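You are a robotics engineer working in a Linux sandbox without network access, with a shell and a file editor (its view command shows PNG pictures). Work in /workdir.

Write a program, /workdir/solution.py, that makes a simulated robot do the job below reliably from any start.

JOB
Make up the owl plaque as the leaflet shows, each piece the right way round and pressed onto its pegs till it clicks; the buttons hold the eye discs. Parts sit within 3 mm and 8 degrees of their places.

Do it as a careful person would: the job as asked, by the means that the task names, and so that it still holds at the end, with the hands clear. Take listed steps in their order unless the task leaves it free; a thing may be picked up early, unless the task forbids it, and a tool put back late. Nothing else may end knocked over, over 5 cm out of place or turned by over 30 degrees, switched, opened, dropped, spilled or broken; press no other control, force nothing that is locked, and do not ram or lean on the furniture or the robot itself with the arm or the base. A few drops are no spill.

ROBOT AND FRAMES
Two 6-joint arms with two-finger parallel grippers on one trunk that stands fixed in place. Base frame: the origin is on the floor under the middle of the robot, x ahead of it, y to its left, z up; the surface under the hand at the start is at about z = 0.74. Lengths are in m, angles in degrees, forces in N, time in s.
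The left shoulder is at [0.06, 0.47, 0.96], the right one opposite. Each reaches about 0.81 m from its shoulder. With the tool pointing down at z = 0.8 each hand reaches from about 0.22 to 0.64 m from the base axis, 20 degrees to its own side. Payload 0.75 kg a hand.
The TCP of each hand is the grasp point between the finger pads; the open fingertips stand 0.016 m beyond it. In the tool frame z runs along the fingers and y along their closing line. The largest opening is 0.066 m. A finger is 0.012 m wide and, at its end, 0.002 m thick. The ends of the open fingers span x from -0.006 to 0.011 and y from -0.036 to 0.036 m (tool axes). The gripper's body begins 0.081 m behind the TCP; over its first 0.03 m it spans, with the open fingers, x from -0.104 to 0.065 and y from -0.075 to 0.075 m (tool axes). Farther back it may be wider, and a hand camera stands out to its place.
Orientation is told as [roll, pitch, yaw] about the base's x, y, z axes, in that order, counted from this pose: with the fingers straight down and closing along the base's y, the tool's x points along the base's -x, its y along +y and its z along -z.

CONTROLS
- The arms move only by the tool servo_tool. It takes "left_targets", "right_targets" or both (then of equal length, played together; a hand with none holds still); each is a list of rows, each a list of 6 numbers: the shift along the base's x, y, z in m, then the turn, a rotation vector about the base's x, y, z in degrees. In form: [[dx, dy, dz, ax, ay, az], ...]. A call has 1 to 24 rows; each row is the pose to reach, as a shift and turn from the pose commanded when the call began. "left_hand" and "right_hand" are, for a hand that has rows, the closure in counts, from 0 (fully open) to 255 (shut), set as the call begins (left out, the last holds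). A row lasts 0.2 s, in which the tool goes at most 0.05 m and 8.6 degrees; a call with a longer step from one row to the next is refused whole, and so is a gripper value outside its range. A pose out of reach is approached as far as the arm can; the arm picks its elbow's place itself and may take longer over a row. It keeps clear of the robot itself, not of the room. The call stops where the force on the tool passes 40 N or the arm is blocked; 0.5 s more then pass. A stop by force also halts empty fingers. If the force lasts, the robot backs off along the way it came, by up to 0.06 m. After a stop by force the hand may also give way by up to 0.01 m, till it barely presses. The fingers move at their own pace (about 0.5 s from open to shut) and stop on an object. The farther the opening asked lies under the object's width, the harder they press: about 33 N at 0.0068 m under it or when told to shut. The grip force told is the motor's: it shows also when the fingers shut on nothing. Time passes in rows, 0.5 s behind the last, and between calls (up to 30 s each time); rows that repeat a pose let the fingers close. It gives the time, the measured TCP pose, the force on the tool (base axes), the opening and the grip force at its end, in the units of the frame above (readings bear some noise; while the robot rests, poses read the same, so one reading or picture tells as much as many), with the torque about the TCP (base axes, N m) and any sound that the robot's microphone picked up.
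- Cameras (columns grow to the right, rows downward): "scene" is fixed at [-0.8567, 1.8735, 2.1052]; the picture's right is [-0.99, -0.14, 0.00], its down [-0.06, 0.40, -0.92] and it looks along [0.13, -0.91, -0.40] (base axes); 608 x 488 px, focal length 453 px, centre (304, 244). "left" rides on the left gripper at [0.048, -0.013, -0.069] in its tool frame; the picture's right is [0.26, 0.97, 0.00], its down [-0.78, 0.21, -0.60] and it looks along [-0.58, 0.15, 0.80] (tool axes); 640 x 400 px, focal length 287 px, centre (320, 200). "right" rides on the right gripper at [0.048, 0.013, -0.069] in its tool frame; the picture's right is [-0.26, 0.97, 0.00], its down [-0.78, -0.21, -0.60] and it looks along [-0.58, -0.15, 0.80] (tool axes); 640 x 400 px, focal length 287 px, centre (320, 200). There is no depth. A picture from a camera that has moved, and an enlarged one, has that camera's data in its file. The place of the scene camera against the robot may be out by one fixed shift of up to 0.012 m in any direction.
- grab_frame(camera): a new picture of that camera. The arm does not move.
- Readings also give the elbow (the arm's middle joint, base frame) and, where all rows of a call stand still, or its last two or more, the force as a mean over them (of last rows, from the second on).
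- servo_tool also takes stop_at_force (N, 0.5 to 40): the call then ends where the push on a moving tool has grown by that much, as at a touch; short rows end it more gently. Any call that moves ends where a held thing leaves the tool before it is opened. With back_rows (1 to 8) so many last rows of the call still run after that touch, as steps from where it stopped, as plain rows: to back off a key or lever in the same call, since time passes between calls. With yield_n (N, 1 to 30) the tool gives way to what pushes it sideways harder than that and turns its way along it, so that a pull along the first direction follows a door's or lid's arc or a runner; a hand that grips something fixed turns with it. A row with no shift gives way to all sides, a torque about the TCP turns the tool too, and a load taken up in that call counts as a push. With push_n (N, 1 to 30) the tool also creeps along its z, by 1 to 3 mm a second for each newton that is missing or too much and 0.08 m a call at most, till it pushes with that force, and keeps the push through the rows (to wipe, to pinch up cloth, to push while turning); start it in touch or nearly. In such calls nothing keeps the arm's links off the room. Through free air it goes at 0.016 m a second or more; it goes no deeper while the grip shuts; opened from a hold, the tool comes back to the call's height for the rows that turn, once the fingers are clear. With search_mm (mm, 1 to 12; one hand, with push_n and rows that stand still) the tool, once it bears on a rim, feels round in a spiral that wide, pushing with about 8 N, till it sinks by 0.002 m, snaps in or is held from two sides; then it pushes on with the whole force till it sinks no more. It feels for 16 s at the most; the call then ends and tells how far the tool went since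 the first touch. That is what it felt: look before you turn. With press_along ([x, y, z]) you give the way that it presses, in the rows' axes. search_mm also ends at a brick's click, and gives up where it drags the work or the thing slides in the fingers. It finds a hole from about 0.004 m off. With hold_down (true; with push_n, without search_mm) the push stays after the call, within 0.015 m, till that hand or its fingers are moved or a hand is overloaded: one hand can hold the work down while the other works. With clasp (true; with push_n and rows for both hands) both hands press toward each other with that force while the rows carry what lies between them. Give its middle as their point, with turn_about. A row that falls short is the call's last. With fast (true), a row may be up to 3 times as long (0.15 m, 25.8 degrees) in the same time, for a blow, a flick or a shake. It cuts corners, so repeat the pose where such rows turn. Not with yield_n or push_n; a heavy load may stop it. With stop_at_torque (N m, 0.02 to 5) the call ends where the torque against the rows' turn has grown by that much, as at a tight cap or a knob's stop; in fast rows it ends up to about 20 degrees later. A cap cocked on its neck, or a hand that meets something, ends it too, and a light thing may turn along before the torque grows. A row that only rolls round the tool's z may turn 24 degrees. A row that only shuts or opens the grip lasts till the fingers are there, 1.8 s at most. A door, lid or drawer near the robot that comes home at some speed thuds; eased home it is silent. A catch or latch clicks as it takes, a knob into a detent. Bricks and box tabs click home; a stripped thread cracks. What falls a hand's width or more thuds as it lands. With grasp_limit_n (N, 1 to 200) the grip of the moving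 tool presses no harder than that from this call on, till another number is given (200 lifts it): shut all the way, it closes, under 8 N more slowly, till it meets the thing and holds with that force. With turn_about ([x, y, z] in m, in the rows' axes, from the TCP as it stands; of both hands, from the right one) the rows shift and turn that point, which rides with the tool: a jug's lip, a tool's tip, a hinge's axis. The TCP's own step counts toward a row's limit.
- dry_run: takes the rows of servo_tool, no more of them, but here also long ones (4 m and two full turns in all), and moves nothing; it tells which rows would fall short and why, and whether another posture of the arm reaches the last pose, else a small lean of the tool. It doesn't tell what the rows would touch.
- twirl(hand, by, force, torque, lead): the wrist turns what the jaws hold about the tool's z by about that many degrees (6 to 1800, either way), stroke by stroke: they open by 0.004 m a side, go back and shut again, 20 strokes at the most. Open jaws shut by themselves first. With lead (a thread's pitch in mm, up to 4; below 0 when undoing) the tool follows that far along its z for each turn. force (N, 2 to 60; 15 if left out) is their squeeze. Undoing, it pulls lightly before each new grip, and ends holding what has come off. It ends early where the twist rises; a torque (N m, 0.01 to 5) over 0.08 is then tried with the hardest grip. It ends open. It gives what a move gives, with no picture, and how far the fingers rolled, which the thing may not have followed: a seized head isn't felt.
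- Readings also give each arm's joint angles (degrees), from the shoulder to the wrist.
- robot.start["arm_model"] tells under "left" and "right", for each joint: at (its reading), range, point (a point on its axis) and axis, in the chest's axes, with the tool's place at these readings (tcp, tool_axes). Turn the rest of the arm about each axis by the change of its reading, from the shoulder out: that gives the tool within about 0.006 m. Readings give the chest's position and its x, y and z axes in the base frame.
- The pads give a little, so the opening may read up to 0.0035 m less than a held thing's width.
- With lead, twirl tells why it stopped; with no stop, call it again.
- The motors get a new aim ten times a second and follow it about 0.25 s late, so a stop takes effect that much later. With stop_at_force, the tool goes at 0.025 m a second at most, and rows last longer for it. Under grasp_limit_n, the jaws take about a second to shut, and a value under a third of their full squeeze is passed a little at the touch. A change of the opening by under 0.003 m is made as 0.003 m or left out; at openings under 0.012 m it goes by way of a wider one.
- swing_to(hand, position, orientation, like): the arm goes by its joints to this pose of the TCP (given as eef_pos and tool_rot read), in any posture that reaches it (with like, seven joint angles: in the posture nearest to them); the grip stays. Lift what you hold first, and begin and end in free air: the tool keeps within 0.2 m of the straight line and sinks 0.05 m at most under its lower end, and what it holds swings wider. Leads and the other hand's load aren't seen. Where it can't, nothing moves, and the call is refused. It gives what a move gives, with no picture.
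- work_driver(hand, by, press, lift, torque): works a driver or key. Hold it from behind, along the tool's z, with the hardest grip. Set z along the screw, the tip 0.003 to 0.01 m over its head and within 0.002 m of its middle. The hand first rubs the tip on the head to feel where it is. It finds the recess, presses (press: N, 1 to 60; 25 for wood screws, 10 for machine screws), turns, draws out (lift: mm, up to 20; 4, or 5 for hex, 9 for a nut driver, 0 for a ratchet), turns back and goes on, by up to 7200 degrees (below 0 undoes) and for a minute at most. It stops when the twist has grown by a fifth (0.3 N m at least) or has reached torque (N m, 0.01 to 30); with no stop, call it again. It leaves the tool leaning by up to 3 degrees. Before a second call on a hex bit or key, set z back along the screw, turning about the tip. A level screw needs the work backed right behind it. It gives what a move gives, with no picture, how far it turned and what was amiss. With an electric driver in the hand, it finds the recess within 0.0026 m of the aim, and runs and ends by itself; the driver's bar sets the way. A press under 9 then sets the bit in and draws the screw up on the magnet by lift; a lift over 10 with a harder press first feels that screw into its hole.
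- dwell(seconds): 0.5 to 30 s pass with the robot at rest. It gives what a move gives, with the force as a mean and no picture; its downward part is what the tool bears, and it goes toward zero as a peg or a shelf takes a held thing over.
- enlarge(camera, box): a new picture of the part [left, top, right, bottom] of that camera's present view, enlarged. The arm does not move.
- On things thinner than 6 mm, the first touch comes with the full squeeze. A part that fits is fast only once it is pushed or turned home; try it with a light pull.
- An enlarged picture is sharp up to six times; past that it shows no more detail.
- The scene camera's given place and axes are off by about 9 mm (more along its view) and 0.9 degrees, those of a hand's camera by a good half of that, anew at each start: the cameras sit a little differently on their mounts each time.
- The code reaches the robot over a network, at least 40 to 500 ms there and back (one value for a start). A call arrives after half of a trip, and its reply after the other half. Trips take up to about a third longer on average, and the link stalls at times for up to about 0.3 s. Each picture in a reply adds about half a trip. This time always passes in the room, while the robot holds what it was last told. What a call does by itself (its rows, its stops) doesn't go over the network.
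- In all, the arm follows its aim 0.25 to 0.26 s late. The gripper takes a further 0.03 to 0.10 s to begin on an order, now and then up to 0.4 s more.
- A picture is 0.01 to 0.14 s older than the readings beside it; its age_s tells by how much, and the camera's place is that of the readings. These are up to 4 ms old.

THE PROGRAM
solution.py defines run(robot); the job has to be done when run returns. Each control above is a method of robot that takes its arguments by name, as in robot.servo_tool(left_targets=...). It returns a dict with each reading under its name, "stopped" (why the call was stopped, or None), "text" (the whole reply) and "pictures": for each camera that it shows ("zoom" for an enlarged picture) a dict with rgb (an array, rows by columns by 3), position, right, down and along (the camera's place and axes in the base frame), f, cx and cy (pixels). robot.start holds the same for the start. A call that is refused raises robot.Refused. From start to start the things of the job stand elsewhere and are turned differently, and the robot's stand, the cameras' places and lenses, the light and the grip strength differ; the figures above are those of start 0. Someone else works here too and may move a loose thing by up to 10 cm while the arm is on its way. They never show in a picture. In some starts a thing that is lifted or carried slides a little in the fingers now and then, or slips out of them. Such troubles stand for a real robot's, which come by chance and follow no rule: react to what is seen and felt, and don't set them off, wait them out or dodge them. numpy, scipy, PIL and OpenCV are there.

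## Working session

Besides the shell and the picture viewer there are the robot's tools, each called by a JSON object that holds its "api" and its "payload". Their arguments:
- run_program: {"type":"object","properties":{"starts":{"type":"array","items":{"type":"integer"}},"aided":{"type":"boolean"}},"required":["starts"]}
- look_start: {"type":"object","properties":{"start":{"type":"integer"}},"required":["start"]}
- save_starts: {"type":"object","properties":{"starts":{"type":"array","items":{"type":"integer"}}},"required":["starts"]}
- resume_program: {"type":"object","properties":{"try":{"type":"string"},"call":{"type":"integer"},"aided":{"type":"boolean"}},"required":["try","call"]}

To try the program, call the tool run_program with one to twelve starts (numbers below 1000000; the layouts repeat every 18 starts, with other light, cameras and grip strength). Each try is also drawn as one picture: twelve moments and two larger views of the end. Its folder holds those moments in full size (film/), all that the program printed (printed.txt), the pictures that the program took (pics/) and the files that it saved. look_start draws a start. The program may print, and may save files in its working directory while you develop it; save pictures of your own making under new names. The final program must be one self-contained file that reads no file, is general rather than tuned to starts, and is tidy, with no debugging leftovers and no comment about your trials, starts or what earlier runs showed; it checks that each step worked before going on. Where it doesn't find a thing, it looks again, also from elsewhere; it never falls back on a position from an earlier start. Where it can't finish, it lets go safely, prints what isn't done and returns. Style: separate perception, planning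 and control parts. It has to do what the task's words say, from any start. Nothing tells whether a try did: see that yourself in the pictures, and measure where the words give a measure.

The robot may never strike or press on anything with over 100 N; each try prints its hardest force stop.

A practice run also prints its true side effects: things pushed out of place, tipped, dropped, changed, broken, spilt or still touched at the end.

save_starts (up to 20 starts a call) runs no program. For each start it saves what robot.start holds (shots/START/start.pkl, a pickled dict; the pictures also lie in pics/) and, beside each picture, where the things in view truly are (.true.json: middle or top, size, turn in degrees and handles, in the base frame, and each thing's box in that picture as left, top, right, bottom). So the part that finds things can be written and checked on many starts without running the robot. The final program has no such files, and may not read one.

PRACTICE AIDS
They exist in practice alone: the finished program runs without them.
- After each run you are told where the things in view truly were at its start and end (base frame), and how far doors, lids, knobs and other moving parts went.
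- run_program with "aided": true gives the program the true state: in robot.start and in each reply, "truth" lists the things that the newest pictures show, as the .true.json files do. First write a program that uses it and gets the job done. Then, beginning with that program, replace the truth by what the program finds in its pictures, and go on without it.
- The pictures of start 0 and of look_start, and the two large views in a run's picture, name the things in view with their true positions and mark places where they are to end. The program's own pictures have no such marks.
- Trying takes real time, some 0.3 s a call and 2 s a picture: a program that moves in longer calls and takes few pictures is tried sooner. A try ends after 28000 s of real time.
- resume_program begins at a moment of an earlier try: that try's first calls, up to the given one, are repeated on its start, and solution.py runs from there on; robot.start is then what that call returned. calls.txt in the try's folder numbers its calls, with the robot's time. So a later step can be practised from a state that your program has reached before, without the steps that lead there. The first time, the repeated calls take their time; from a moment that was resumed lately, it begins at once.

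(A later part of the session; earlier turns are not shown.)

```bash
cd /workdir; cat dev/src/00_head.py dev/src/10_parts.py
```

```text
"""Make up the owl plaque: press its nine pieces onto the back board in the leaflet's order.

The arms' readings are some degrees out, so the program calibrates both arms on the board while it
works, and steers every grasp and every push by what the hand's own camera sees.
Lengths are in metres and angles in radians unless a name says otherwise; poses are 4 x 4 matrices.
"""
import copy
import itertools
from collections import namedtuple

import cv2
import numpy as np
from scipy import ndimage
from scipy.spatial import KDTree
from scipy.spatial.transform import Rotation

MM = 0.001
DEG = np.pi / 180
TABLE_Z = 0.74


# ======================================================================================
# Geometry
# ======================================================================================

def frame(position=(0, 0, 0), turn=(0, 0, 0)):
    """The pose with this position and this rotation vector."""
    pose = np.eye(4)
    pose[:3, :3] = cv2.Rodrigues(np.array(turn, float))[0]
    pose[:3, 3] = position
    return pose


def flat(x, y, yaw, z=TABLE_Z):
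    return frame((x, y, z), (0, 0, yaw))


def inverse(pose):
    back = np.eye(4)
    back[:3, :3] = pose[:3, :3].T
    back[:3, 3] = -pose[:3, 3] @ pose[:3, :3]
    return back


def apply(pose, points):
    return np.asarray(points) @ pose[:3, :3].T + pose[:3, 3]


def apply_each(poses, points):
    """Every point in every pose: the poses' leading axes, then the points'."""
    return points @ np.swapaxes(poses[..., :3, :3], -1, -2) + poses[..., None, :3, 3]


def nudge(pose, step):
    """The pose after a shift and a turn (six numbers) in its own axes."""
    return pose @ frame(step[:3], step[3:])


def step_between(start, end):
    """The six numbers with which nudge() takes one pose to the other."""
    change = inverse(start) @ end
    return np.r_[change[:3, 3], Rotation.from_matrix(change[:3, :3]).as_rotvec()]


def gap_to(poses, goals):
    """Shifts and rotation vectors from poses to goals, in the base's axes."""
    turns = goals[..., :3, :3] @ np.swapaxes(poses[..., :3, :3], -1, -2)
    axes = (turns[..., [2, 0, 1], [1, 2, 0]] - turns[..., [1, 2, 0], [2, 0, 1]]) / 2
    sines, cosines = np.linalg.norm(axes, axis=-1), (np.trace(turns, axis1=-2, axis2=-1) - 1) / 2
    angles = np.arctan2(sines, cosines) / np.maximum(sines, 1e-12)
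    return np.concatenate([(goals - poses)[..., :3, 3], axes * angles[..., None]], axis=-1)


def raised(pose, height):
    return frame((0, 0, height)) @ pose


def turned(pose, turn):
    return pose @ frame(turn=(0, 0, turn))


def yaw_of(pose):
    return np.arctan2(pose[..., 1, 0], pose[..., 0, 0])


def tilt_of(pose):
    return np.arccos(np.clip(pose[2, 2], -1, 1))


def distance(first, second):
    """How far apart two poses are, seen from above."""
    return np.linalg.norm(first[:2, 3] - second[:2, 3])


def wrap(angle):
    return (angle + np.pi) % (2 * np.pi) - np.pi


def at_height(points, z):
    return np.c_[points, np.broadcast_to(z, len(points))]


def oval(x, half_length, half_width, count=32):
    angles = np.linspace(0, 2 * np.pi, count, endpoint=False)
    return np.c_[x + half_length * np.cos(angles), half_width * np.sin(angles)] * MM


def mirrored(half):
    """A closed outline, anticlockwise, from its upper half in millimetres."""
    half = np.array(half, float)
    return np.vstack([half, half[-2:0:-1] * [1, -1]]) * MM


def resample(outline, spacing):
    """Evenly spaced points on a closed outline, and the directions in which it runs there."""
    closed = np.vstack([outline, outline[:1]])
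    run = np.r_[0, np.cumsum(np.linalg.norm(np.diff(closed, axis=0), axis=1))]
    stops = np.linspace(0, run[-1], int(run[-1] / spacing), endpoint=False)

    def point(where):
        return np.stack([np.interp(where % run[-1], run, closed[:, i]) for i in (0, 1)], axis=1)

    along = point(stops + 0.8 * MM) - point(stops - 0.8 * MM)
    return point(stops), along / np.linalg.norm(along, axis=1, keepdims=True)


# ======================================================================================
# The parts, the plaque and the gripper
# ======================================================================================

# Colours are (brightness, warmth, greenness): logarithms, counted from the mat's colour.
Colour = namedtuple("Colour", "mean spread")
MAT = Colour((0.0, 0.0, 0.0), (0.60, 0.14, 0.030))
BROWN = Colour((-0.2, 0.62, -0.085), (0.60, 0.16, 0.045))
BARE_WOOD = Colour((0.1, 0.48, -0.05), (0.60, 0.18, 0.050))
GREEN = Colour((-0.25, 0.04, 0.36), (0.60, 0.16, 0.080))
YELLOW = Colour((0.1, 0.83, 0.15), (0.60, 0.20, 0.080))
CREAM = Colour((0.3, 0.2, -0.085), (0.35, 0.11, 0.030))
ORANGE = Colour((-0.4, 1.25, -0.056), (0.90, 0.20, 0.070))
PURPLE = Colour((-0.1, -0.17, -0.46), (0.60, 0.16, 0.110))
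WHITE = Colour((0.45, -0.01, -0.125), (0.28, 0.11, 0.030))
BLACK = Colour((-0.95, 0.02, -0.125), (0.40, 0.14, 0.040))
GLOSS = Colour((-0.3, 0.0, -0.125), (1.50, 0.30, 0.080))
PAPER = Colour((0.4, 0.03, -0.125), (0.35, 0.14, 0.035))
FINGER = Colour((-1.5, 0.1, -0.11), (0.50, 0.25, 0.060))

# Points on edges, each with the edge's direction, the way out of the part, the part's colour and the
# kind of edge: a change of colour, a drop in brightness, a thin dark line or any step in brightness.
Contour = namedtuple("Contour", "points along outward mean spread kind")
TINT, SHADE, GROOVE, CREASE = range(4)


def contour(points, along, outward, colour, kind=TINT):
    count = len(points)
    return Contour(points, along, outward, np.tile(colour.mean, (count, 1)),
                   np.tile(colour.spread, (count, 1)), np.full(count, kind))


def level_contour(outline, height_mm, colour, kind=TINT, spacing=1.5 * MM):
    points, along = resample(outline, spacing)
    return contour(at_height(points, height_mm * MM), at_height(along, 0),
                   at_height(along[:, ::-1] * [1, -1], 0), colour, kind)


def joined(contours):
    return Contour(*(np.concatenate(column) for column in zip(*contours)))


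def chosen(table, keep):
    return table._make(column[keep] for column in table)


def carried(outline, pose):
    return outline._replace(points=apply(pose, outline.points), along=outline.along @ pose[:3, :3].T,
                            outward=outline.outward @ pose[:3, :3].T)


class Shape:
    """A flat part: an outline drawn up from z = 0 to its height, with x towards the owl's head."""
    CHAMFER_MM, FOOT_MM = 0.7, 1.1

    def __init__(self, name, outline, height_mm, colour, marks=()):
        self.name, self.outline, self.height, self.colour = name, outline, height_mm * MM, colour
        self.radius = np.linalg.norm(outline, axis=1).max()
        self.round = np.linalg.norm(outline, axis=1).min() > 0.95 * self.radius
        self.corners = np.vstack([at_height(outline, 0), at_height(outline, self.height)])
        self.rim, self.marks = level_contour(outline, height_mm - self.CHAMFER_MM, colour), list(marks)
        self._nearest = KDTree(self.rim.points[:, :2])

    def _facing(self, eye):
        """Which of the rim's points lie on the side of an eye, and the foot below them."""
        near = np.sum((eye - self.rim.points) * self.rim.outward, axis=1) > 0
        return near, chosen(self.rim._replace(points=at_height(self.rim.points[:, :2], self.FOOT_MM * MM)), near)

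    def seen_from(self, eye, lifted=False):
        """The edges that show to an eye at this point; a lying part's foot is lost in its shadow."""
        near, foot = self._facing(eye)
        bevel = near[:, None] * ([0, 0, 1] - self.rim.outward) * self.CHAMFER_MM * MM / 2
        rim = self.rim._replace(points=self.rim.points + bevel, kind=np.where(near, CREASE if lifted else SHADE, TINT))
        if not lifted:
            return joined([rim] + self.marks)
        side_shows = np.sum((eye - rim.points) * rim.outward, axis=1) > 0.12 * np.linalg.norm(eye)
        return joined([chosen(rim, side_shows | ~near), foot] + self.marks)

    def room(self, points):
        """How far points lie beside the part (negative inside it), or twice as far as above it."""
        index = self._nearest.query(points[..., :2])[1]
        offsets = (points - self.rim.points[index]) * [1, 1, 0]
        beside = np.copysign(np.linalg.norm(offsets, axis=-1), np.sum(offsets * self.rim.outward[index], axis=-1))
        return np.maximum(beside, 2 * (points[..., 2] - self.height))


class Button(Shape):
    """Black and glossy: from afar only its silhouette shows, from near the ring on its top is surer."""
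    CHAMFER_MM, FOOT_MM = 1.2, 0
    RING = level_contour(oval(0, 10, 10, 48), 10, GLOSS, GROOVE)

    def seen_from(self, eye, lifted=False):
        near, foot = self._facing(eye)
        ring_shows = np.linalg.norm(eye) < 0.18 and np.linalg.norm(eye[:2]) < eye[2]
        return joined([chosen(self.rim, ~near), self.RING if ring_shows else foot])


# A piece, or any other flat thing, at a pose. Upside down, a piece has the same outline and keeps its pose.
Thing = namedtuple("Thing", "shape pose upturned", defaults=[False])

BOARD_MM, SHOULDER_MM = 9, 19
PEG, POST = Shape("peg", oval(0, 3, 3), 16, BARE_WOOD), Shape("post", oval(0, 4.5, 4.5), 26, BARE_WOOD)
SHORT_PEGS = [(-90, 36), (-90, -36), (-51, 0), (-9, 0), (29, 0), (-28, 51), (2, 51), (-28, -51), (2, -51)]
EYE_POSTS = [(63, 31), (63, -31)]
PEGS = [Thing(shape, flat(x * MM, y * MM, 0, 0)) for shape, spots in ((PEG, SHORT_PEGS), (POST, EYE_POSTS))
        for x, y in spots]
MIDDLE_PEG = flat(-9 * MM, 0, 0, BOARD_MM * MM)
PEG_TOPS = [level_contour(oval(0, 2.05, 2.05) + peg.pose[:2, 3], peg.shape.height / MM, BARE_WOOD, SHADE, 0.9 * MM)
            for peg in PEGS]
BOARD = Shape("board", mirrored([
    (102.5, 0), (101.8, 11.1), (99.8, 21.9), (99.6, 25.7), (101.2, 29.1), (119.2, 59.3), (119.7, 61.3),
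    (118.9, 63.4), (116.8, 64.3), (69.7, 66.3), (66.8, 66.6), (60.9, 67.8), (55.9, 68.2), (49.8, 67.6),
    (45.8, 66.6), (41.2, 64.7), (35.2, 61.2), (33.4, 60.8), (30.8, 61.4), (20.5, 67.5), (12.2, 71),
    (4.4, 73.4), (-3.4, 75.1), (-12.4, 75.9), (-16.4, 76), (-27.5, 75.2), (-33.4, 74), (-40.2, 72.2),
    (-47.7, 69.2), (-52.3, 67.2), (-61.8, 61.6), (-65, 59.1), (-71.1, 53.9), (-73.6, 52.5), (-75.3, 52.3),
    (-93.3, 52.2), (-96.4, 52), (-99.5, 51.2), (-101.8, 49.1), (-102.7, 47.1), (-103, 45),
    (-103.1, 0)]), BOARD_MM, BROWN, marks=PEG_TOPS)
PERCH = Shape("perch", mirrored([
    (64.9, 0), (64.9, 3), (64.4, 5.1), (63.2, 6.7), (61.8, 7.5), (60, 7.9), (-60, 7.9), (-61.8, 7.5),
    (-63.2, 6.7), (-64.4, 5.1), (-64.9, 3), (-64.9, 0)]), 11, GREEN,
    marks=[level_contour(oval(x, 2.15, 7.3), 11, YELLOW) for x in (-17, -11.8, -6.6, 6.6, 11.8, 17)])
BELLY = Shape("belly", mirrored([
    (39.9, 0), (39.7, 2.9), (38.8, 6.1), (37.6, 9), (36.3, 11), (33, 14.5), (30.8, 16.2), (27.9, 17.7),
    (24.7, 18.9), (20.3, 19.8), (-3.6, 23.3), (-8.7, 23.8), (-15.7, 23.8), (-20, 23), (-25.4, 20.9),
    (-28.9, 19), (-31.6, 16.9), (-34.5, 14.1), (-36.8, 11.1), (-38.6, 7.2), (-39.5, 4), (-39.9, 0)]),
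    11, CREAM)
BEAK = Shape("beak", mirrored([
    (12.9, 0), (12.7, 0.9), (8.3, 9.2), (7.4, 10.1), (6.6, 10.4), (5.7, 10.4), (-11.4, 2.1),
    (-12.5, 1.2), (-12.9, 0)]), 11, ORANGE)
WING = Shape("wing", mirrored([
    (41.9, 0), (41.6, 2.9), (40.9, 5.3), (39.7, 7.6), (37.8, 10), (35.6, 11.7), (33.1, 13), (30.6, 13.7),
    (27.7, 14), (18.5, 14), (-3.7, 13.2), (-9.1, 12.7), (-11.9, 12.2), (-17, 10.9), (-24.7, 8.4),
    (-40, 2.9), (-40.7, 2.4), (-41.6, 1.3), (-41.9, 0)]), 11, PURPLE)
DISC = Shape("eye disc", oval(0, 22.9, 22.9, 48), 10, WHITE,
             marks=[level_contour(oval(0, 5.1, 5.1)[::-1], 10, WHITE, SHADE)])
BUTTON = Button("eye button", oval(0, 13, 13, 48), 10, BLACK)
PIECES = (PERCH, BELLY, WING, DISC, BUTTON, BEAK)


class Place:
    """Where a piece belongs on the board, how far up its pegs stand, and whether it clicks onto them."""

    def __init__(self, shape, x_mm, y_mm, z_mm=BOARD_MM, yaw=0, peg_mm=7, clicks=True):
        self.shape, self.pose = shape, flat(x_mm * MM, y_mm * MM, yaw, z_mm * MM)
        self.peg_height, self.clicks = peg_mm * MM, clicks


STEPS = [[Place(PERCH, -90, 0, yaw=90 * DEG)],
         [Place(BELLY, -30, 0)],
         [Place(BEAK, 26, 0)],
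         [Place(WING, -22, y) for y in (51, -51)],
         [Place(DISC, x, y, peg_mm=17, clicks=False) for x, y in EYE_POSTS],
         [Place(BUTTON, x, y, SHOULDER_MM) for x, y in EYE_POSTS]]
PLACES = [place for step in STEPS for place in step]

# Ways to pinch a piece: the middle between the pads, the turn of the tool against the piece, the width.
Pinch = namedtuple("Pinch", "x y yaw width")


def pinches(x_mm, y_mm, yaw_deg, width_mm):
    return [Pinch(x_mm * MM, y_mm * MM, (yaw_deg + half) * DEG, width_mm * MM) for half in (0, 180)]


PINCHES = {PERCH: pinches(0, 0, 0, 16), BELLY: pinches(0, 0, 0, 47), WING: pinches(9, 0, 0, 27.2),
           BEAK: pinches(2.8, -1.6, 25.9, 19.2) + pinches(2.8, 1.6, -25.9, 19.2),
           DISC: pinches(0, 0, 0, 45.6)[:1], BUTTON: pinches(0, 0, 0, 26)[:1], PEG: pinches(0, 0, 0, 6)[:1]}

LEAFLET_SIZE = np.array([0.193, 0.42, 0.265])

# The robot refuses to take a hand behind and below this edge of its platform, or into an arm's pedestal.
PLATFORM_FRONT, PLATFORM_TOP = 0.178, 0.843
PEDESTAL_RADIUS, PEDESTAL_TOP = 0.11, 0.95

FULL_OPENING = 66 * MM
TOOL_DOWN = np.diag([-1.0, 1, -1, 1])
FINGERTIP, PADS = np.array([(3.3, 0, 16.6), (3.3, 0, 13.6)]) * MM
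FINGERTIP_WIDTH = 10 * MM

# The finger on the tool's +y side, with its pad at y = 0: its blade and knuckle, and three of its edges.
FINGER_HULLS = [np.array(hull) * MM for hull in (
    [(8.3, 0, 16.6), (8.3, 1.6, 16.6), (-1.7, 0, 16.6), (-1.7, 1.6, 16.6), (19, 25, -35), (22, 5, -42),
     (-23, 5, -45), (-23, 26, -45)],
    [(19, 5, -37), (19, 27, -37), (29, 5, -46), (29, 27, -46), (30, 5, -58), (30, 27, -58),
     (-23, 5, -45), (-23, 27, -45)])]
FINGER_EDGES = [((7, 0, 16.6), (-0.3, 0, 16.6), (0, 0, 1), 8),
                ((8.71, 2.49, 14.6), (13.94, 13.93, -11.4), (1, 1, 0), 16),
                ((-2.34, 0.18, 14.6), (-13.69, 3.22, -18.4), (-1, -1, 0), 16)]
# The gripper's body: the front of the camera on its +x side, then three cuts with the fingers' rail and the tail.
GRIPPER_BODY = np.vstack([np.array([(63, 20, -56), (63, 0, -56), (63, -20, -56)]) * MM] + [
    at_height(np.vstack([outline, (outline + np.roll(outline, 1, axis=0)) / 2]), z)
    for tail, z in ((-25, -0.078), (-112, -0.1), (-112, -0.2))
    for outline in [mirrored([(63, 0), (63, 20), (16, 74), (-16, 74), (tail, 16), (tail, 0)])]])


def finger_hulls(opening):
    return [(hull + [0, opening / 2, 0]) * [1, side, 1] for hull in FINGER_HULLS for side in (1, -1)]


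def finger_contour(opening):
    parts = []
    for (first, last, outward, count), side in itertools.product(FINGER_EDGES, (1, -1)):
        mirror = np.array([1, side, 1])
        points = (np.linspace(first, last, count) * MM + [0, opening / 2, 0]) * mirror
        along = (points[-1] - points[0]) / np.linalg.norm(points[-1] - points[0])
        parts.append(contour(points, np.tile(along, (count, 1)), np.tile(outward * mirror, (count, 1)), FINGER))
    return joined(parts)
```

```bash
cd /workdir; cat dev/src/60_job.py
```

```text
# ======================================================================================
# The job
# ======================================================================================

class Job:
    """Surveys the mat, then takes the pieces to their places one after another."""
    # Postures for the left hand (the right one's are mirrored): the tool's x, y and z, its yaw and its lean.
    LOOKOUTS = [(0.30, 0.28, 1.00, 0, 10), (0.45, 0.28, 0.98, 0, 0), (0.33, 0.05, 1.02, 0, 10)]
    OTHER_LOOKOUTS = [(0.27, 0.42, 0.95, -20, 15), (0.42, 0.42, 0.92, -50, 0), (0.38, 0.15, 0.92, 30, 0),
                      (0.27, 0.12, 0.93, -20, 15)]
    REST = (0.30, 0.46, 1.00, 0, 0)
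    # Where a piece is aimed, in turn, when it has come down on top of its pegs.
    AIMS = np.vstack([np.zeros((2, 2)), oval(0, 0.7, 0.7, 4), np.zeros((2, 2)), oval(0, 1.2, 1.2, 8)])
    PRESSING_FORCES = np.arange(10, 33, 3)
    TRIES_PER_PIECE = 7

    def __init__(self, robot):
        self.robot = robot
        self.calibration = Calibration({side: Kinematics(robot.start, side) for side in SIDES})
        self.scene = Scene(self.calibration)
        self.planner = Planner(self.calibration, self.scene)
        self.hands = {side: Hand(robot, side, self.calibration) for side in SIDES}
        self.hand = None
        self.last_seen = {}
        self.board_drawn = 0

    # ---- moving ----

    def posture(self, side, x, y, z, yaw, lean):
        mirror = 1 if side == "left" else -1
        return self.planner.joints_for(side, viewpoint((x, y * mirror, z), yaw * mirror * DEG, lean * DEG, 0))

    def use(self, side):
        """Work with this hand from now on, once the other is out of its way."""
        if self.hand not in (None, self.hands[side]):
            self.rest()
        self.hand = self.hands[side]

    def rest(self):
        self.travel(self.posture(self.hand.side, *self.REST))

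    def travel(self, joints):
        self.hand.follow(self.planner.path(self.hand.side, self.hand.joints, joints, self.hand.opening))

    def go(self, tool):
        self.travel(self.planner.joints_for(self.hand.side, tool))

    def steer(self, tool, tolerance=np.inf, in_touch=False):
        """A short straight move, repeated a few times until the tool stands within the tolerance."""
        for _ in range(4):
            self.hand.follow(self.planner.line(self.hand.side, self.hand.joints, tool), in_touch)
            if np.linalg.norm(gap_to(self.hand.tool, tool) * [1, 1, 0.6, 0.04, 0.04, 0.04]) < tolerance:
                return

    def rise(self):
        """Lift the hand straight up to the height at which it passes over everything on the mat."""
        tool = self.hand.tool
        self.steer(raised(tool, max(TABLE_Z + CARRY_HEIGHT + TIP_CLEARANCE - apply(tool, FINGERTIP)[2], 5 * MM)))

    def sink(self, tool, start, lead=3 * MM):
        """Lower the tool step by step to a pose, or till it sticks `lead` above its aim; returns its height."""
        reached = start
        for height in np.r_[np.arange(start, 0.5 * MM, -2 * MM)[1:], 0]:
            self.steer(raised(tool, height), in_touch=True)
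            before, reached = reached, gap_to(tool, self.hand.tool)[2]
            if reached > max(height + lead, before - MM) and height < start - 3 * MM:
                break
        return reached

    # ---- looking ----

    def look_from(self, postures):
        views = []
        for joints in postures:
            self.travel(joints)
            views.append(self.hand.look())
            self.scene.see_board(views[-1])
        return views

    def look_over(self, side, lookouts):
        self.use(side)
        return self.look_from([self.posture(side, *lookout) for lookout in lookouts])

    def look_at(self, side, target):
        self.use(side)
        return self.look_from([self.planner.joints_for(side, tool) for tool in self.planner.views_of(side, target)])

    def survey(self):
        """Calibrate the cameras on the fingers and the arms on the board, and find everything."""
        for side, hand in self.hands.items():
            view = hand.look(self.robot.start)
            view.hidden[:] = 0
            self.calibration.see_fingers(view, find_fingers(view, hand.opening))
            hand.swing(self.posture(side, *self.REST))
        views = []
        for lookouts in self.LOOKOUTS, self.OTHER_LOOKOUTS:
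            for side in SIDES:
                views += self.look_over(side, lookouts)
            if self.scene.board_found:
                break
        else:
            raise Trouble("the back board was not found")
        for side in reversed(SIDES):
            self.scene.leaflet = find_leaflet([view.refresh() for view in views])
            self.look_at(side, self.scene.board[:3, 3])
        self.scene.leaflet = find_leaflet([view.refresh() for view in views])
        self.planner.leaflet_margin = 8 * MM
        self.scene.take_stock(views)

    def seek_near(self, shape, target):
        side = max(SIDES, key=lambda side: (len(self.planner.views_of(side, target)), side == self.hand.side))
        self.use(side)
        self.hand.grip(FULL_OPENING)
        views = self.look_at(side, target)
        self.scene.take_stock(views)
        if self.scene.missing(shape) and len(views) > 1:
            self.scene.find_fallen(views, shape, target[:2])

    def seek(self, shape):
        """Look for a missing piece where it was last seen, then all over the mat, then on the board."""
        if shape in self.last_seen:
            self.seek_near(shape, np.r_[self.last_seen.pop(shape)[:2, 3], TABLE_Z])
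        for lookouts, side in itertools.product((self.LOOKOUTS, self.OTHER_LOOKOUTS), SIDES):
            if self.scene.missing(shape):
                self.scene.take_stock(self.look_over(side, lookouts))
        if self.scene.missing(shape):
            self.seek_near(shape, self.scene.board[:3, 3])

    def sight(self):
        """Look at the board and at any piece in the fingers; returns whether the board was seen."""
        view = self.hand.look()
        if self.scene.held and not self.scene.see_held(view):
            raise Trouble(f"the {self.scene.held.shape.name} does not sit in the fingers as it should")
        return self.scene.see_board(view)

    def hover(self, tool_from):
        """Go to a pose that hangs on the board's, and see the board; from higher up if it does not show."""
        for _ in range(3):
            expected = self.scene.board
            for height in 0, 0.05, 0.1:
                self.go(raised(tool_from(), height))
                if self.sight():
                    break
            else:
                raise Trouble("the board is not where it was")
            if distance(expected, self.scene.board) < 15 * MM:
                if height > 0:
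                    self.go(tool_from())
                return
            self.rise()
            if not np.isfinite(self.planner.strain(self.hand.side, tool_from(), self.hand.opening)):
                break
        raise Trouble("the board has been moved")

    # ---- handling things ----

    def slide_board(self, shift):
        """Pinch the board's middle peg and slide the board away from the robot, or back."""
        side, pinching = self.planner.slide(shift)
        self.use(side)
        self.hand.grip(PINCHES[PEG][0].width + PICK_MARGIN)
        self.hover(lambda: raised(self.scene.board @ pinching, CARRY_HEIGHT))
        self.steer(raised(self.scene.board @ pinching, 14 * MM), 2 * MM)
        self.sight()
        self.steer(self.scene.board @ pinching, 1.2 * MM)
        self.hand.grip(0)
        if not 2 * MM < self.hand.opening < 8 * MM:
            raise Trouble("the fingers missed the board's peg")
        before = self.scene.board
        self.steer(frame((shift, 0, 0)) @ self.hand.tool, in_touch=True)
        self.calibration.restart("board", frame((shift, 0, 0)) @ before)
        self.board_drawn += shift
        self.hand.grip(self.hand.opening + PICK_MARGIN)
        self.rise()
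        self.look_at(side, self.scene.board[:3, 3])
        self.board_drawn += self.scene.board[0, 3] - before[0, 3] - shift

    def pick(self, move):
        """Take up a piece; returns False, with the scene brought up to date, if it has been moved."""
        grip, piece = move.grip, move.piece._replace(pose=move.source)
        self.scene.loose = self.scene.others(move.piece) + [piece]
        self.calibration.restart("piece", piece.pose)
        self.last_seen[piece.shape] = piece.pose
        self.use(grip.side)
        self.go(raised(piece.pose @ grip.taking.pose, CARRY_HEIGHT))
        self.hand.grip(grip.pinch.width + PICK_MARGIN)
        for height, tolerance in (14 * MM, 2 * MM), (0, 1.2 * MM), (None, None):
            before, piece = piece, self.scene.see_piece(self.hand.look(), piece)
            if piece is None or np.linalg.norm(step_between(before.pose, piece.pose) * [1, 1, 1, 0, 0, 0.05]) > 15 * MM:
                self.rise()
                return False
            if height is not None:
                self.steer(raised(piece.pose @ grip.taking.pose, height), tolerance)
        self.hand.grip(grip.pinch.width - FIRM_SQUEEZE)
        if not -5 * MM < self.hand.opening - grip.pinch.width < 2 * MM:
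            self.scene.loose = self.scene.others(piece)
            raise Trouble(f"the fingers missed the {piece.shape.name}")
        in_tool = inverse(self.hand.tool) @ piece.pose @ grip.rocked
        self.scene.take(piece, frame((0, -(in_tool @ grip.axes)[1, 3], 0)) @ in_tool, grip.pinch)
        self.rise()
        return True

    def release(self):
        """Open the fingers a little and lift them off; returns the piece where it was let go."""
        piece = self.scene.held._replace(pose=self.hand.tool @ self.scene.held.pose)
        self.hand.grip(self.hand.opening + 2 * MM + RELEASE_MARGIN)
        self.scene.held, self.last_seen[piece.shape] = None, piece.pose
        self.rise()
        return piece

    def lay_down(self, pose):
        self.go(raised(pose, CARRY_HEIGHT) @ inverse(self.scene.held.pose))
        self.sight()
        tool = pose @ inverse(self.scene.held.pose)
        self.steer(raised(tool, 5 * MM))
        self.sink(raised(tool, -MM), 6 * MM)
        piece = self.release()
        self.scene.loose.append(piece._replace(pose=levelled(piece.pose)))

    def turn_over(self):
        """Stand the held piece on its end, and draw it over that end as it swings in a light grip."""
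        side = self.hand.side
        self.steer(raised(self.hand.tool, self.scene.held.shape.radius))
        way, spot = self.planner.turning_way(side, self.hand.tool)
        self.go(raised(way[0], CARRY_HEIGHT))
        self.steer(raised(way[0], 8 * MM), 2 * MM)
        touch = self.sink(raised(way[0], -8 * MM), 16 * MM) - 8 * MM
        self.hand.grip(self.hand.opening - LIGHT_SQUEEZE)
        joints = np.tile(self.hand.joints, (len(way), 1))
        self.hand.follow(self.planner.joints_for(side, raised(way, touch - 3 * MM), joints), in_touch=True)
        self.scene.loose.append(Thing(self.release().shape, spot))
        self.steer(raised(self.hand.tool, 20 * MM))

    def thread(self, move):
        """Lower the held piece onto its pegs; where it lands on top of them, lift it, look and try again."""
        def tool(height, aim=(0, 0)):
            return self.scene.board @ frame((*aim, height)) @ move.goal @ inverse(self.scene.held.pose)

        over = move.place.peg_height + 3 * MM
        for count, aim in enumerate(self.AIMS):
            if count % 4 == 0:
                self.hover(lambda: tool(max(CARRY_HEIGHT - move.goal[2, 3], over + 19 * MM)))
            self.hover(lambda: tool(over + 4 * MM))
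            self.steer(tool(over, aim), 1.5 * MM)
            if self.sink(tool(-2 * MM, aim), over + 2 * MM, np.clip(self.hand.give(6), 3.5 * MM, 6.5 * MM)) < 6 * MM:
                return
            self.calibration.loosen("board")
            self.steer(tool(over + 4 * MM))
        raise Trouble(f"the {move.place.shape.name} does not go onto its pegs")

    def press(self, move):
        """Press on the piece with the shut fingertips, harder and harder till it clicks."""
        tool = self.scene.board @ move.goal @ move.grip.pressing(move.place.shape)
        clicks = self.hand.clicks
        self.hand.grip(0)
        self.steer(raised(tool, 5 * MM), 1.5 * MM)
        self.sink(raised(tool, -2 * MM), 7 * MM)
        touching = self.hand.joints
        for force in self.PRESSING_FORCES:
            if self.hand.clicks > clicks:
                break
            self.hand.bear_down(touching, force)
        self.hand.bear_down(touching, 0)
        self.calibration.loosen("board")
        self.rise()

    def inspect(self, place):
        view = self.hand.look()
        return self.scene.see_board(view) and self.scene.see_seated(view, place)

    def put_on(self, move):
        """Thread the held piece onto its pegs and press it home."""
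        place, clicks = move.place, self.hand.clicks
        self.thread(move)
        self.release()
        self.calibration.loosen("board")
        for _ in range(2):
            if self.hand.clicks > clicks:
                break
            if not self.inspect(place):
                raise Trouble(f"the {place.shape.name} is not at its place")
            if not place.clicks:
                break
            self.press(move)
        else:
            if self.hand.clicks == clicks:
                print(f"The {place.shape.name} has had the full push, though no click was heard.")
        self.scene.filled.append(place)

    def carry_out(self, move):
        if not self.pick(move):
            return
        if move.goal is None:
            self.turn_over()
        elif move.place is None:
            self.lay_down(move.goal)
        else:
            self.put_on(move)

    def recover(self):
        """After trouble: lift the hand clear and lay down what it still holds."""
        held = self.scene.held
        if held and self.hand.opening < self.scene.pinch.width - 6 * MM:
            self.scene.held, self.last_seen[held.shape] = None, self.hand.tool @ held.pose
        elif not held:
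            self.hand.grip(self.hand.opening + RELEASE_MARGIN)
        self.calibration.loosen("board")
        self.rise()
        self.hand.swing(self.planner.joints_for(self.hand.side, raised(self.hand.tool, 0.03), self.hand.joints))
        if self.scene.held:
            self.lay_down(self.planner.spot_for_held(self.hand.side, self.hand.tool))

    # ---- the whole ----

    def advance(self, places):
        """Bring one piece to one of these places, or nearer to it."""
        shape = places[0].shape
        if self.scene.missing(shape) >= len(places):
            self.seek(shape)
        if self.scene.missing(shape) >= len(places):
            raise Trouble(f"no loose {shape.name} was found")
        shift = self.planner.board_shift(places[0], self.board_drawn) if shape in (PERCH, BELLY) else 0
        if abs(shift) > 5 * MM:
            self.slide_board(shift)
        move = self.planner.next_transfer(places)
        try:
            self.carry_out(move)
        except Trouble:
            self.planner.troubles.append(move.grip)
            raise

    def persist(self, action, done, tries):
        """Repeat an action until its aim is reached, getting clear after any trouble."""
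        troubled = False
        for _ in range(tries):
            try:
                if troubled:
                    self.recover()
                troubled = False
                action()
            except (Trouble, self.robot.Refused) as trouble:
                print(f"Trying again: {trouble}.")
                troubled = True
            if done():
                return
        raise Trouble("too many tries have failed")

    def open_places(self, places):
        return [place for place in places if place not in self.scene.filled]

    def withdraw(self):
        """Let go of whatever is held, on the mat if that can be done, and take the hand out of the way."""
        for action in self.recover, self.let_go, self.rest:
            try:
                action()
            except (Trouble, self.robot.Refused) as trouble:
                print(f"While withdrawing: {trouble}.")

    def let_go(self):
        if self.scene.held:
            self.release()

    def run(self):
        try:
            self.survey()
            for step in STEPS:
                self.persist(lambda: self.advance(self.open_places(step)), lambda: not self.open_places(step),
                             self.TRIES_PER_PIECE * len(step))
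            self.rest()
            print("The owl plaque is made up.")
        except (Trouble, self.robot.Refused) as trouble:
            print(f"Giving up: {trouble}.")
            if self.hand:
                self.withdraw()
            print("Not done: " + ", ".join(place.shape.name for place in self.open_places(PLACES)) + ".")


def run(robot):
    Job(robot).run()
```

```bash
cd /workdir; cat dev/src/20_perception.py dev/src/25_finding.py
```

```text
# ======================================================================================
# Perception
# ======================================================================================

def colour_of(rgb):
    logs = np.log(np.maximum(rgb, 0.01))
    red, green, blue = np.moveaxis(logs, -1, 0)
    return np.stack([logs.mean(axis=-1), red - blue, green - (red + blue) / 2], axis=-1)


def unlikeness(colours, mean, spread):
    return np.linalg.norm((colours - np.float32(mean)) / np.float32(spread), axis=-1)


def sample(image, pixels):
    pixels = np.float32(pixels) - 0.5
    return cv2.remap(image, pixels[..., 0], pixels[..., 1], cv2.INTER_LINEAR,
                     borderMode=cv2.BORDER_REPLICATE)


class View:
    """A hand camera's picture, balanced on the mat's colour, and the posture it was taken in."""

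    def __init__(self, picture, side, joints, calibration, last_mat):
        self.side, self.joints, self.calibration = side, joints, calibration
        self.refresh()
        self.focal, self.centre = picture["f"], np.array([picture["cx"], picture["cy"]])
        rgb = cv2.GaussianBlur(np.float32(picture["rgb"]), (0, 0), 0.6) + 8
        light, warmth, green = np.moveaxis(colour_of(cv2.blur(rgb, (5, 5))[::3, ::3]), -1, 0)
        on_mat = (green > 0.09) & (green < 0.3) & (np.abs(warmth) < 0.45) & (light > 3.9)
        if on_mat.mean() > 0.02:
            self.mat = np.median(rgb[::3, ::3][on_mat], axis=0)
        else:
            self.mat = last_mat
        self.image = rgb / self.mat
        self.hidden = np.zeros(rgb.shape[:2], np.uint8)

    def refresh(self):
        """Take the tool's and the camera's poses from the calibration as it now stands."""
        self.tool = self.calibration.tool(self.side, self.joints)
        self.camera = self.tool @ self.calibration.mount(self.side)
        return self

    def project(self, points, camera=None):
        local = apply(inverse(self.camera if camera is None else camera), points)
        return self.centre + self.focal * local[..., :2] / np.maximum(local[..., 2:], 5 * MM)

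    def without(self, hulls, margin=5):
        """The same view with these convex bodies masked out."""
        other = copy.copy(self.refresh())
        other.hidden = self.hidden.copy()
        for hull in hulls:
            if apply(inverse(self.camera), hull)[:, 2].min() > 0:
                corners = cv2.convexHull(np.int32(self.project(hull)))
                cv2.fillConvexPoly(other.hidden, corners, 1)
                cv2.polylines(other.hidden, [corners], True, 1, 2 * margin + 1)
        return other

    def shows(self, pixels, border=3):
        height, width = self.hidden.shape
        inside = np.all((pixels > border) & (pixels < [width - border, height - border]), axis=-1)
        column, row = np.moveaxis(np.int32(pixels * inside[..., None]), -1, 0)
        return inside & (self.hidden[row, column] == 0)

    def from_above(self, colour, grid, z):
        """Per grid point at height z: 1 where the colour is seen, -1 where not, 0 where unknown."""
        pixels = self.project(np.dstack([grid, np.full(grid.shape[:2], z)]))
        colours = colour_of(sample(cv2.blur(self.image, (2, 2), anchor=(0, 0)), pixels - 0.5))
        return np.float32(np.clip(2.8 - unlikeness(colours, *colour), -1, 1) * self.shows(pixels))


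# Edges found in a picture: the part's points, the pixels and normals that they belong on, and weights.
Edges = namedtuple("Edges", "points pixels normals weights")
# A fitted pose, its edges in the first view, the share of them in sight and the share of those that agree.
Fit = namedtuple("Fit", "pose edges seen agreement")


def edge_scores(profile, outline, gap):
    """How much each step of each profile, less `gap` steps at its ends, looks like the edge sought."""
    smooth = ndimage.gaussian_filter1d(profile, 1.2, axis=1)
    red, green, blue = np.moveaxis(ndimage.gaussian_filter1d(profile, 1.4, axis=1, order=1), -1, 0)
    fade, kind = -(red + green + blue) / 3, outline.kind[:, None]
    slope = np.choose(kind, [np.sqrt((0.3 * fade) ** 2 + (red - blue) ** 2 + (2 * green - red - blue) ** 2), fade,
                             -2 * np.gradient(fade, axis=1), 2 * np.abs(fade)])
    colours = colour_of(smooth)
    unlike = unlikeness(colours, outline.mean[:, None], outline.spread[:, None])
    inner, outer = np.s_[:, :-2 * gap], np.s_[:, 2 * gap:]
    light = colours[..., 0]
    drop, dip = light[inner] - light[outer], np.minimum(light[inner], light[outer]) - light[:, gap:-gap]
    change = np.choose(kind, [(unlike[outer] - unlike[inner]) / 2.5, drop / 0.25, dip / 0.15, np.abs(drop) / 0.15])
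    sharpness = np.tanh(np.maximum(slope / smooth.mean(axis=-1), 0)[:, gap:-gap] / 0.03)
    return sharpness * np.clip(change, 0, 1) * np.exp(-(unlike[inner] / 4) ** 2), slope


def trace(view, outline, pose, reach):
    """Look across each visible point of a contour for its edge, up to `reach` pixels away."""
    outline = chosen(outline, view.shows(view.project(apply(pose, outline.points))))
    world = apply(pose, outline.points)
    if len(world) == 0:
        return Edges(world, np.zeros((0, 2)), np.zeros((0, 2)), np.zeros(0))
    pixels = view.project(world)
    along, out = (view.project(world + 0.1 * MM * way @ pose[:3, :3].T) - pixels
                  for way in (outline.along, outline.outward))
    along /= np.linalg.norm(along, axis=1, keepdims=True) + 1e-12
    normals = along[:, ::-1] * [1, -1]
    normals *= np.where(np.sum(normals * out, axis=1) < 0, -1, 1)[:, None]

    gap = 5
    offsets = np.arange(-2 * reach - gap, 2 * reach + gap + 1) / 2
    line = pixels[:, None] + offsets[:, None] * normals[:, None]
    profile = sum(sample(view.image, line + side * along[:, None]) for side in (-1, 0, 1)) / 3
    score, slope = edge_scores(profile, outline, gap)
    before, middle, after = (slope[:, gap + k:len(offsets) - gap + k] for k in (-1, 0, 1))
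    score *= (middle >= before) & (middle > after) & view.shows(line[:, gap:-gap])
    best = np.argmax(score * np.exp(-(offsets[gap:-gap] / reach) ** 2), axis=1)
    pick = np.arange(len(best)), best
    bend = np.minimum(before[pick] - 2 * middle[pick] + after[pick], -1e-9)
    where = offsets[gap + best] + np.clip((before[pick] - after[pick]) / (2 * bend), -0.5, 0.5) / 2
    edges = Edges(outline.points, pixels + where[:, None] * normals, normals, np.minimum(score[pick] / 0.4, 1))
    # A groove or a crease shows only in the right light, so one that is missing counts as unseen.
    return chosen(edges, (outline.kind < GROOVE) | (edges.weights > 0.4))


def misses(view, edges, pose, camera=None):
    """By how many pixels the edges lie outside those of the part at this pose."""
    return np.sum((edges.pixels - view.project(apply(pose, edges.points), camera)) * edges.normals, axis=1)


def fit(views, outline_from, pose, spread, reach=3 * MM, prior=None):
    """Settle a part's pose on its edges; `spread` is how far it may stray from `prior`, in its own axes."""
    prior, spread = pose if prior is None else prior, np.array(spread)
    scale = np.mean([view.focal / np.linalg.norm(pose[:3, 3] - view.camera[:3, 3]) for view in views])
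    noise = np.hypot(0.4, 0.15 * MM * scale)
    trust = 0.25 / noise ** 2

    def all_misses(at):
        return np.concatenate([misses(view, edges, at) for view, edges in zip(views, traces)])

    pixels, reaches = reach * scale, [2, 2]
    while pixels > 2.5:
        reaches.insert(-2, int(np.ceil(pixels)))
        pixels *= 0.6
    for pixels in reaches:
        outlines = [outline_from(apply(inverse(pose), view.camera[:3, 3])) for view in views]
        traces = [trace(view, outline, pose, pixels) for view, outline in zip(views, outlines)]
        strengths = np.concatenate([edges.weights for edges in traces])
        for width in max(pixels / 2, noise), max(pixels / 3, noise), max(pixels / 4, noise):
            error = all_misses(pose)
            slopes = np.stack([(error - all_misses(nudge(pose, 1e-6 * axis))) / 1e-6 for axis in np.eye(6)], axis=1)
            weights = strengths / (1 + (error / width / 1.5) ** 2) ** 2 * trust
            normal = slopes.T @ (weights[:, None] * slopes) + np.diag(spread ** -2)
            pose = nudge(pose, np.linalg.solve(normal, slopes.T @ (weights * error)
                                               + step_between(pose, prior) / spread ** 2))
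    agreeing = strengths * np.exp(-(all_misses(pose) / (2.5 * noise)) ** 4)
    first = traces[0]._replace(weights=agreeing[:len(traces[0].weights)] * trust)
    return Fit(pose, first, len(agreeing) / sum(len(outline.points) for outline in outlines),
               agreeing.sum() / max(len(agreeing), 8))


def grid_around(centre, half_size, cell):
    return np.dstack(np.meshgrid(*(np.arange(c - h, c + h, cell)
                                   for c, h in zip(centre, np.broadcast_to(half_size, 2)))))


def stencil(outline, yaw, cell, band):
    """Weights that answer to a band inside a turned outline against a band outside it."""
    half = int((np.linalg.norm(outline, axis=1).max() + band) / cell) + 2
    corners = apply(flat(0, 0, yaw, 0), at_height(outline, 0))[:, :2] / cell + half
    mask = np.zeros((2 * half + 1,) * 2, np.uint8)
    cv2.fillPoly(mask, [np.int32(np.round(corners * 16))], 1, shift=4)
    inside, outside = (m & (cv2.distanceTransform(np.uint8(m), cv2.DIST_L2, 3) <= band / cell)
                       for m in (mask == 1, mask == 0))
    return np.float32(inside / inside.sum() - outside / outside.sum()) / 2


def search(view, shape, centre, half_size, z=TABLE_Z, count=3):
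    """Rough poses of a shape lying flat at height z near `centre`, the likeliest first."""
    cell = np.clip(shape.radius / 25, 1.2 * MM, 3 * MM)
    grid = grid_around(centre, np.add(half_size, shape.radius), cell)
    evidence = view.from_above(shape.colour, grid, z + shape.height / 2)
    if np.sum(evidence > 0.5) * cell ** 2 < 0.2 * cv2.contourArea(np.float32(shape.outline)):
        return []
    yaws = [0] if shape.round else np.arange(0, 360, 5 if shape is BOARD else 10) * DEG
    band = np.clip(shape.radius / 6, 5 * MM, 12 * MM)
    scores = np.stack([cv2.filter2D(evidence, -1, stencil(shape.outline, yaw, cell, band),
                                    borderType=cv2.BORDER_CONSTANT) for yaw in yaws])
    poses = []
    for _ in range(count):
        turn, row, column = np.unravel_index(np.argmax(scores), scores.shape)
        if scores[turn, row, column] < 0.2:
            break
        poses.append(flat(*grid[row, column], yaws[turn], z))
        alike = np.abs(wrap(np.array(yaws) - yaws[turn])) < 40 * DEG
        near = np.linalg.norm(grid - grid[row, column], axis=-1) < max(shape.radius * 0.6, 12 * MM)
        scores[alike[:, None, None] & near] = 0
    return poses


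LEAST_SEEN = 0.02


def convincing(found, seen=0.3):
    return bool(found is not None and found.seen >= seen and found.agreement >= 0.6)


def merit(found):
    return found.agreement * min(found.seen + 0.3, 1)


def lying_spread(shape, lean):
    """How freely a lying part is fitted; `lean` holds the doubts about its height and two tilts."""
    return np.r_[0.02, 0.02, lean, 1e-4 if shape.round else 0.3]


def find_all(view, shape, centre, half_size, lean, count=4):
    """The well-fitting poses of a shape that lies on the mat near `centre`, the best first."""
    reach = 12 * MM if shape is BOARD else 5 * MM
    fits = [fit([view], shape.seen_from, pose, lying_spread(shape, lean), reach)
            for pose in search(view, shape, centre, half_size, TABLE_Z, count)]
    return sorted(filter(convincing, fits), key=merit, reverse=True)


def track(view, shape, pose, lean, half_size):
    """The shape where it is expected, a little way off if it has been pushed, or else within `half_size`."""
    def settled(shifts):
        fits = [fit([view], shape.seen_from, pose @ flat(x, y, 0, 0), lying_spread(shape, lean)) for x, y in shifts]
        return [found for found in fits if convincing(found, LEAST_SEEN)]

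    fits = settled([(0, 0)])
    for more in (lambda: settled(oval(0, 4, 4, 6)), lambda: find_all(view, shape, pose[:2, 3], half_size, lean)):
        if not any(found.agreement > 0.8 for found in fits):
            fits += more()
    return max(fits, key=lambda found: found.agreement + 0.05 * (found is fits[0]), default=None)


def find_propped(views, shape, centre, half_size):
    """Poses of a piece that may lie at any height and tilt, fitted to several views at once, the best first."""
    starts = [pose for view in views for z in (0, 10 * MM, 20 * MM)
              for pose in search(view, shape, centre, half_size, TABLE_Z + z)]
    spread = [0.02, 0.02, 0.02, 0.4, 0.4, 1e-4 if shape.round else 0.4]
    fits = [fit(views, shape.seen_from, pose, spread, 8 * MM) for pose in starts]
    return sorted(filter(convincing, fits), key=merit, reverse=True)


def find_held(view, shape, grasp, pinch):
    """A held piece's fit in the tool's axes, and whether it has slid or swung since it had the pose `grasp`."""
    pads = flat(pinch.x, pinch.y, pinch.yaw, shape.height / 2)

    def outline_from(eye):
        return carried(shape.seen_from(apply(pads, eye), lifted=True), inverse(pads))

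    def settle(slide, x_doubt, z_doubt, swing_doubt):
        spread = [x_doubt, 0.7 * MM, z_doubt, DEG, swing_doubt, 1e-4 if shape.round else 3 * DEG]
        found = fit([view], outline_from, view.tool @ grasp @ pads @ slide, spread, 4 * MM)
        return found._replace(pose=inverse(view.tool) @ found.pose @ inverse(pads))

    def support(found):
        return len(found.edges.points) * (found.agreement - 0.4)

    firm = settle(frame(), MM, 0.3 * MM, DEG)
    loose = [settle(frame((0, 0, z * MM), (0, swing * DEG, 0)), 0.7 * MM, 1.5 * MM, 8 * DEG)
             for z, swing in ((0, 0), (-3, 0), (0, 12), (0, -12), (0, 26), (0, -26))]
    if max(found.agreement for found in loose + [firm]) < 0.7:
        loose += [settle(frame((x * MM, 0, 0)), 4 * MM, MM, 5 * DEG) for x in (-8, -3, 3, 8)]
    slid = max(loose, key=support)
    has_slid = support(slid) > support(firm) + 0.2 * len(firm.edges.points)
    return slid if has_slid else firm, has_slid


def find_fingers(view, opening):
    outline = finger_contour(opening)
    starts = [(0, 0, 0), (6, 0, 0), (-6, 0, 0), (0, 6, 0), (0, -6, 0)]
    return max((fit([view], lambda eye: outline, view.tool @ frame(np.array(start) * MM),
                    [6 * MM] * 3 + [0.5 * DEG] * 3, 8 * MM, view.tool) for start in starts), key=merit)


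def find_leaflet(views):
    """The pose of the middle of the leaflet's foot, with x pointing away from the robot, or None."""
    cell, band = 4 * MM, 0.02
    grid = grid_around((0.6, 0), (0.3, 0.7), cell)
    paper, mat = (np.clip(sum(np.maximum(view.from_above(colour, grid, TABLE_Z), 0) for view in views), 0, 1)
                  for colour in (PAPER, MAT))
    window = grid_around((0, 0), (20.5 * cell, 64.5 * cell), cell) + cell / 2
    best = 0.25, None
    for yaw in np.arange(-20, 20.1, 1.5) * DEG:
        ahead, aside = np.moveaxis(window @ flat(0, 0, yaw)[:2, :2], -1, 0)
        within = np.abs(aside) < LEAFLET_SIZE[1] / 2
        sheet = within & (ahead > 0) & (ahead < band)
        around = (np.abs(aside) < LEAFLET_SIZE[1] / 2 + band) & (np.abs(ahead) < band) & ~sheet
        weights = np.float32(sheet / sheet.sum() - around / around.sum()) / 4
        score = cv2.filter2D(paper - mat, -1, weights, borderType=cv2.BORDER_CONSTANT)
        if score.max() > best[0]:
            best = score.max(), flat(*grid[np.unravel_index(score.argmax(), score.shape)], yaw)
    return best[1]
```

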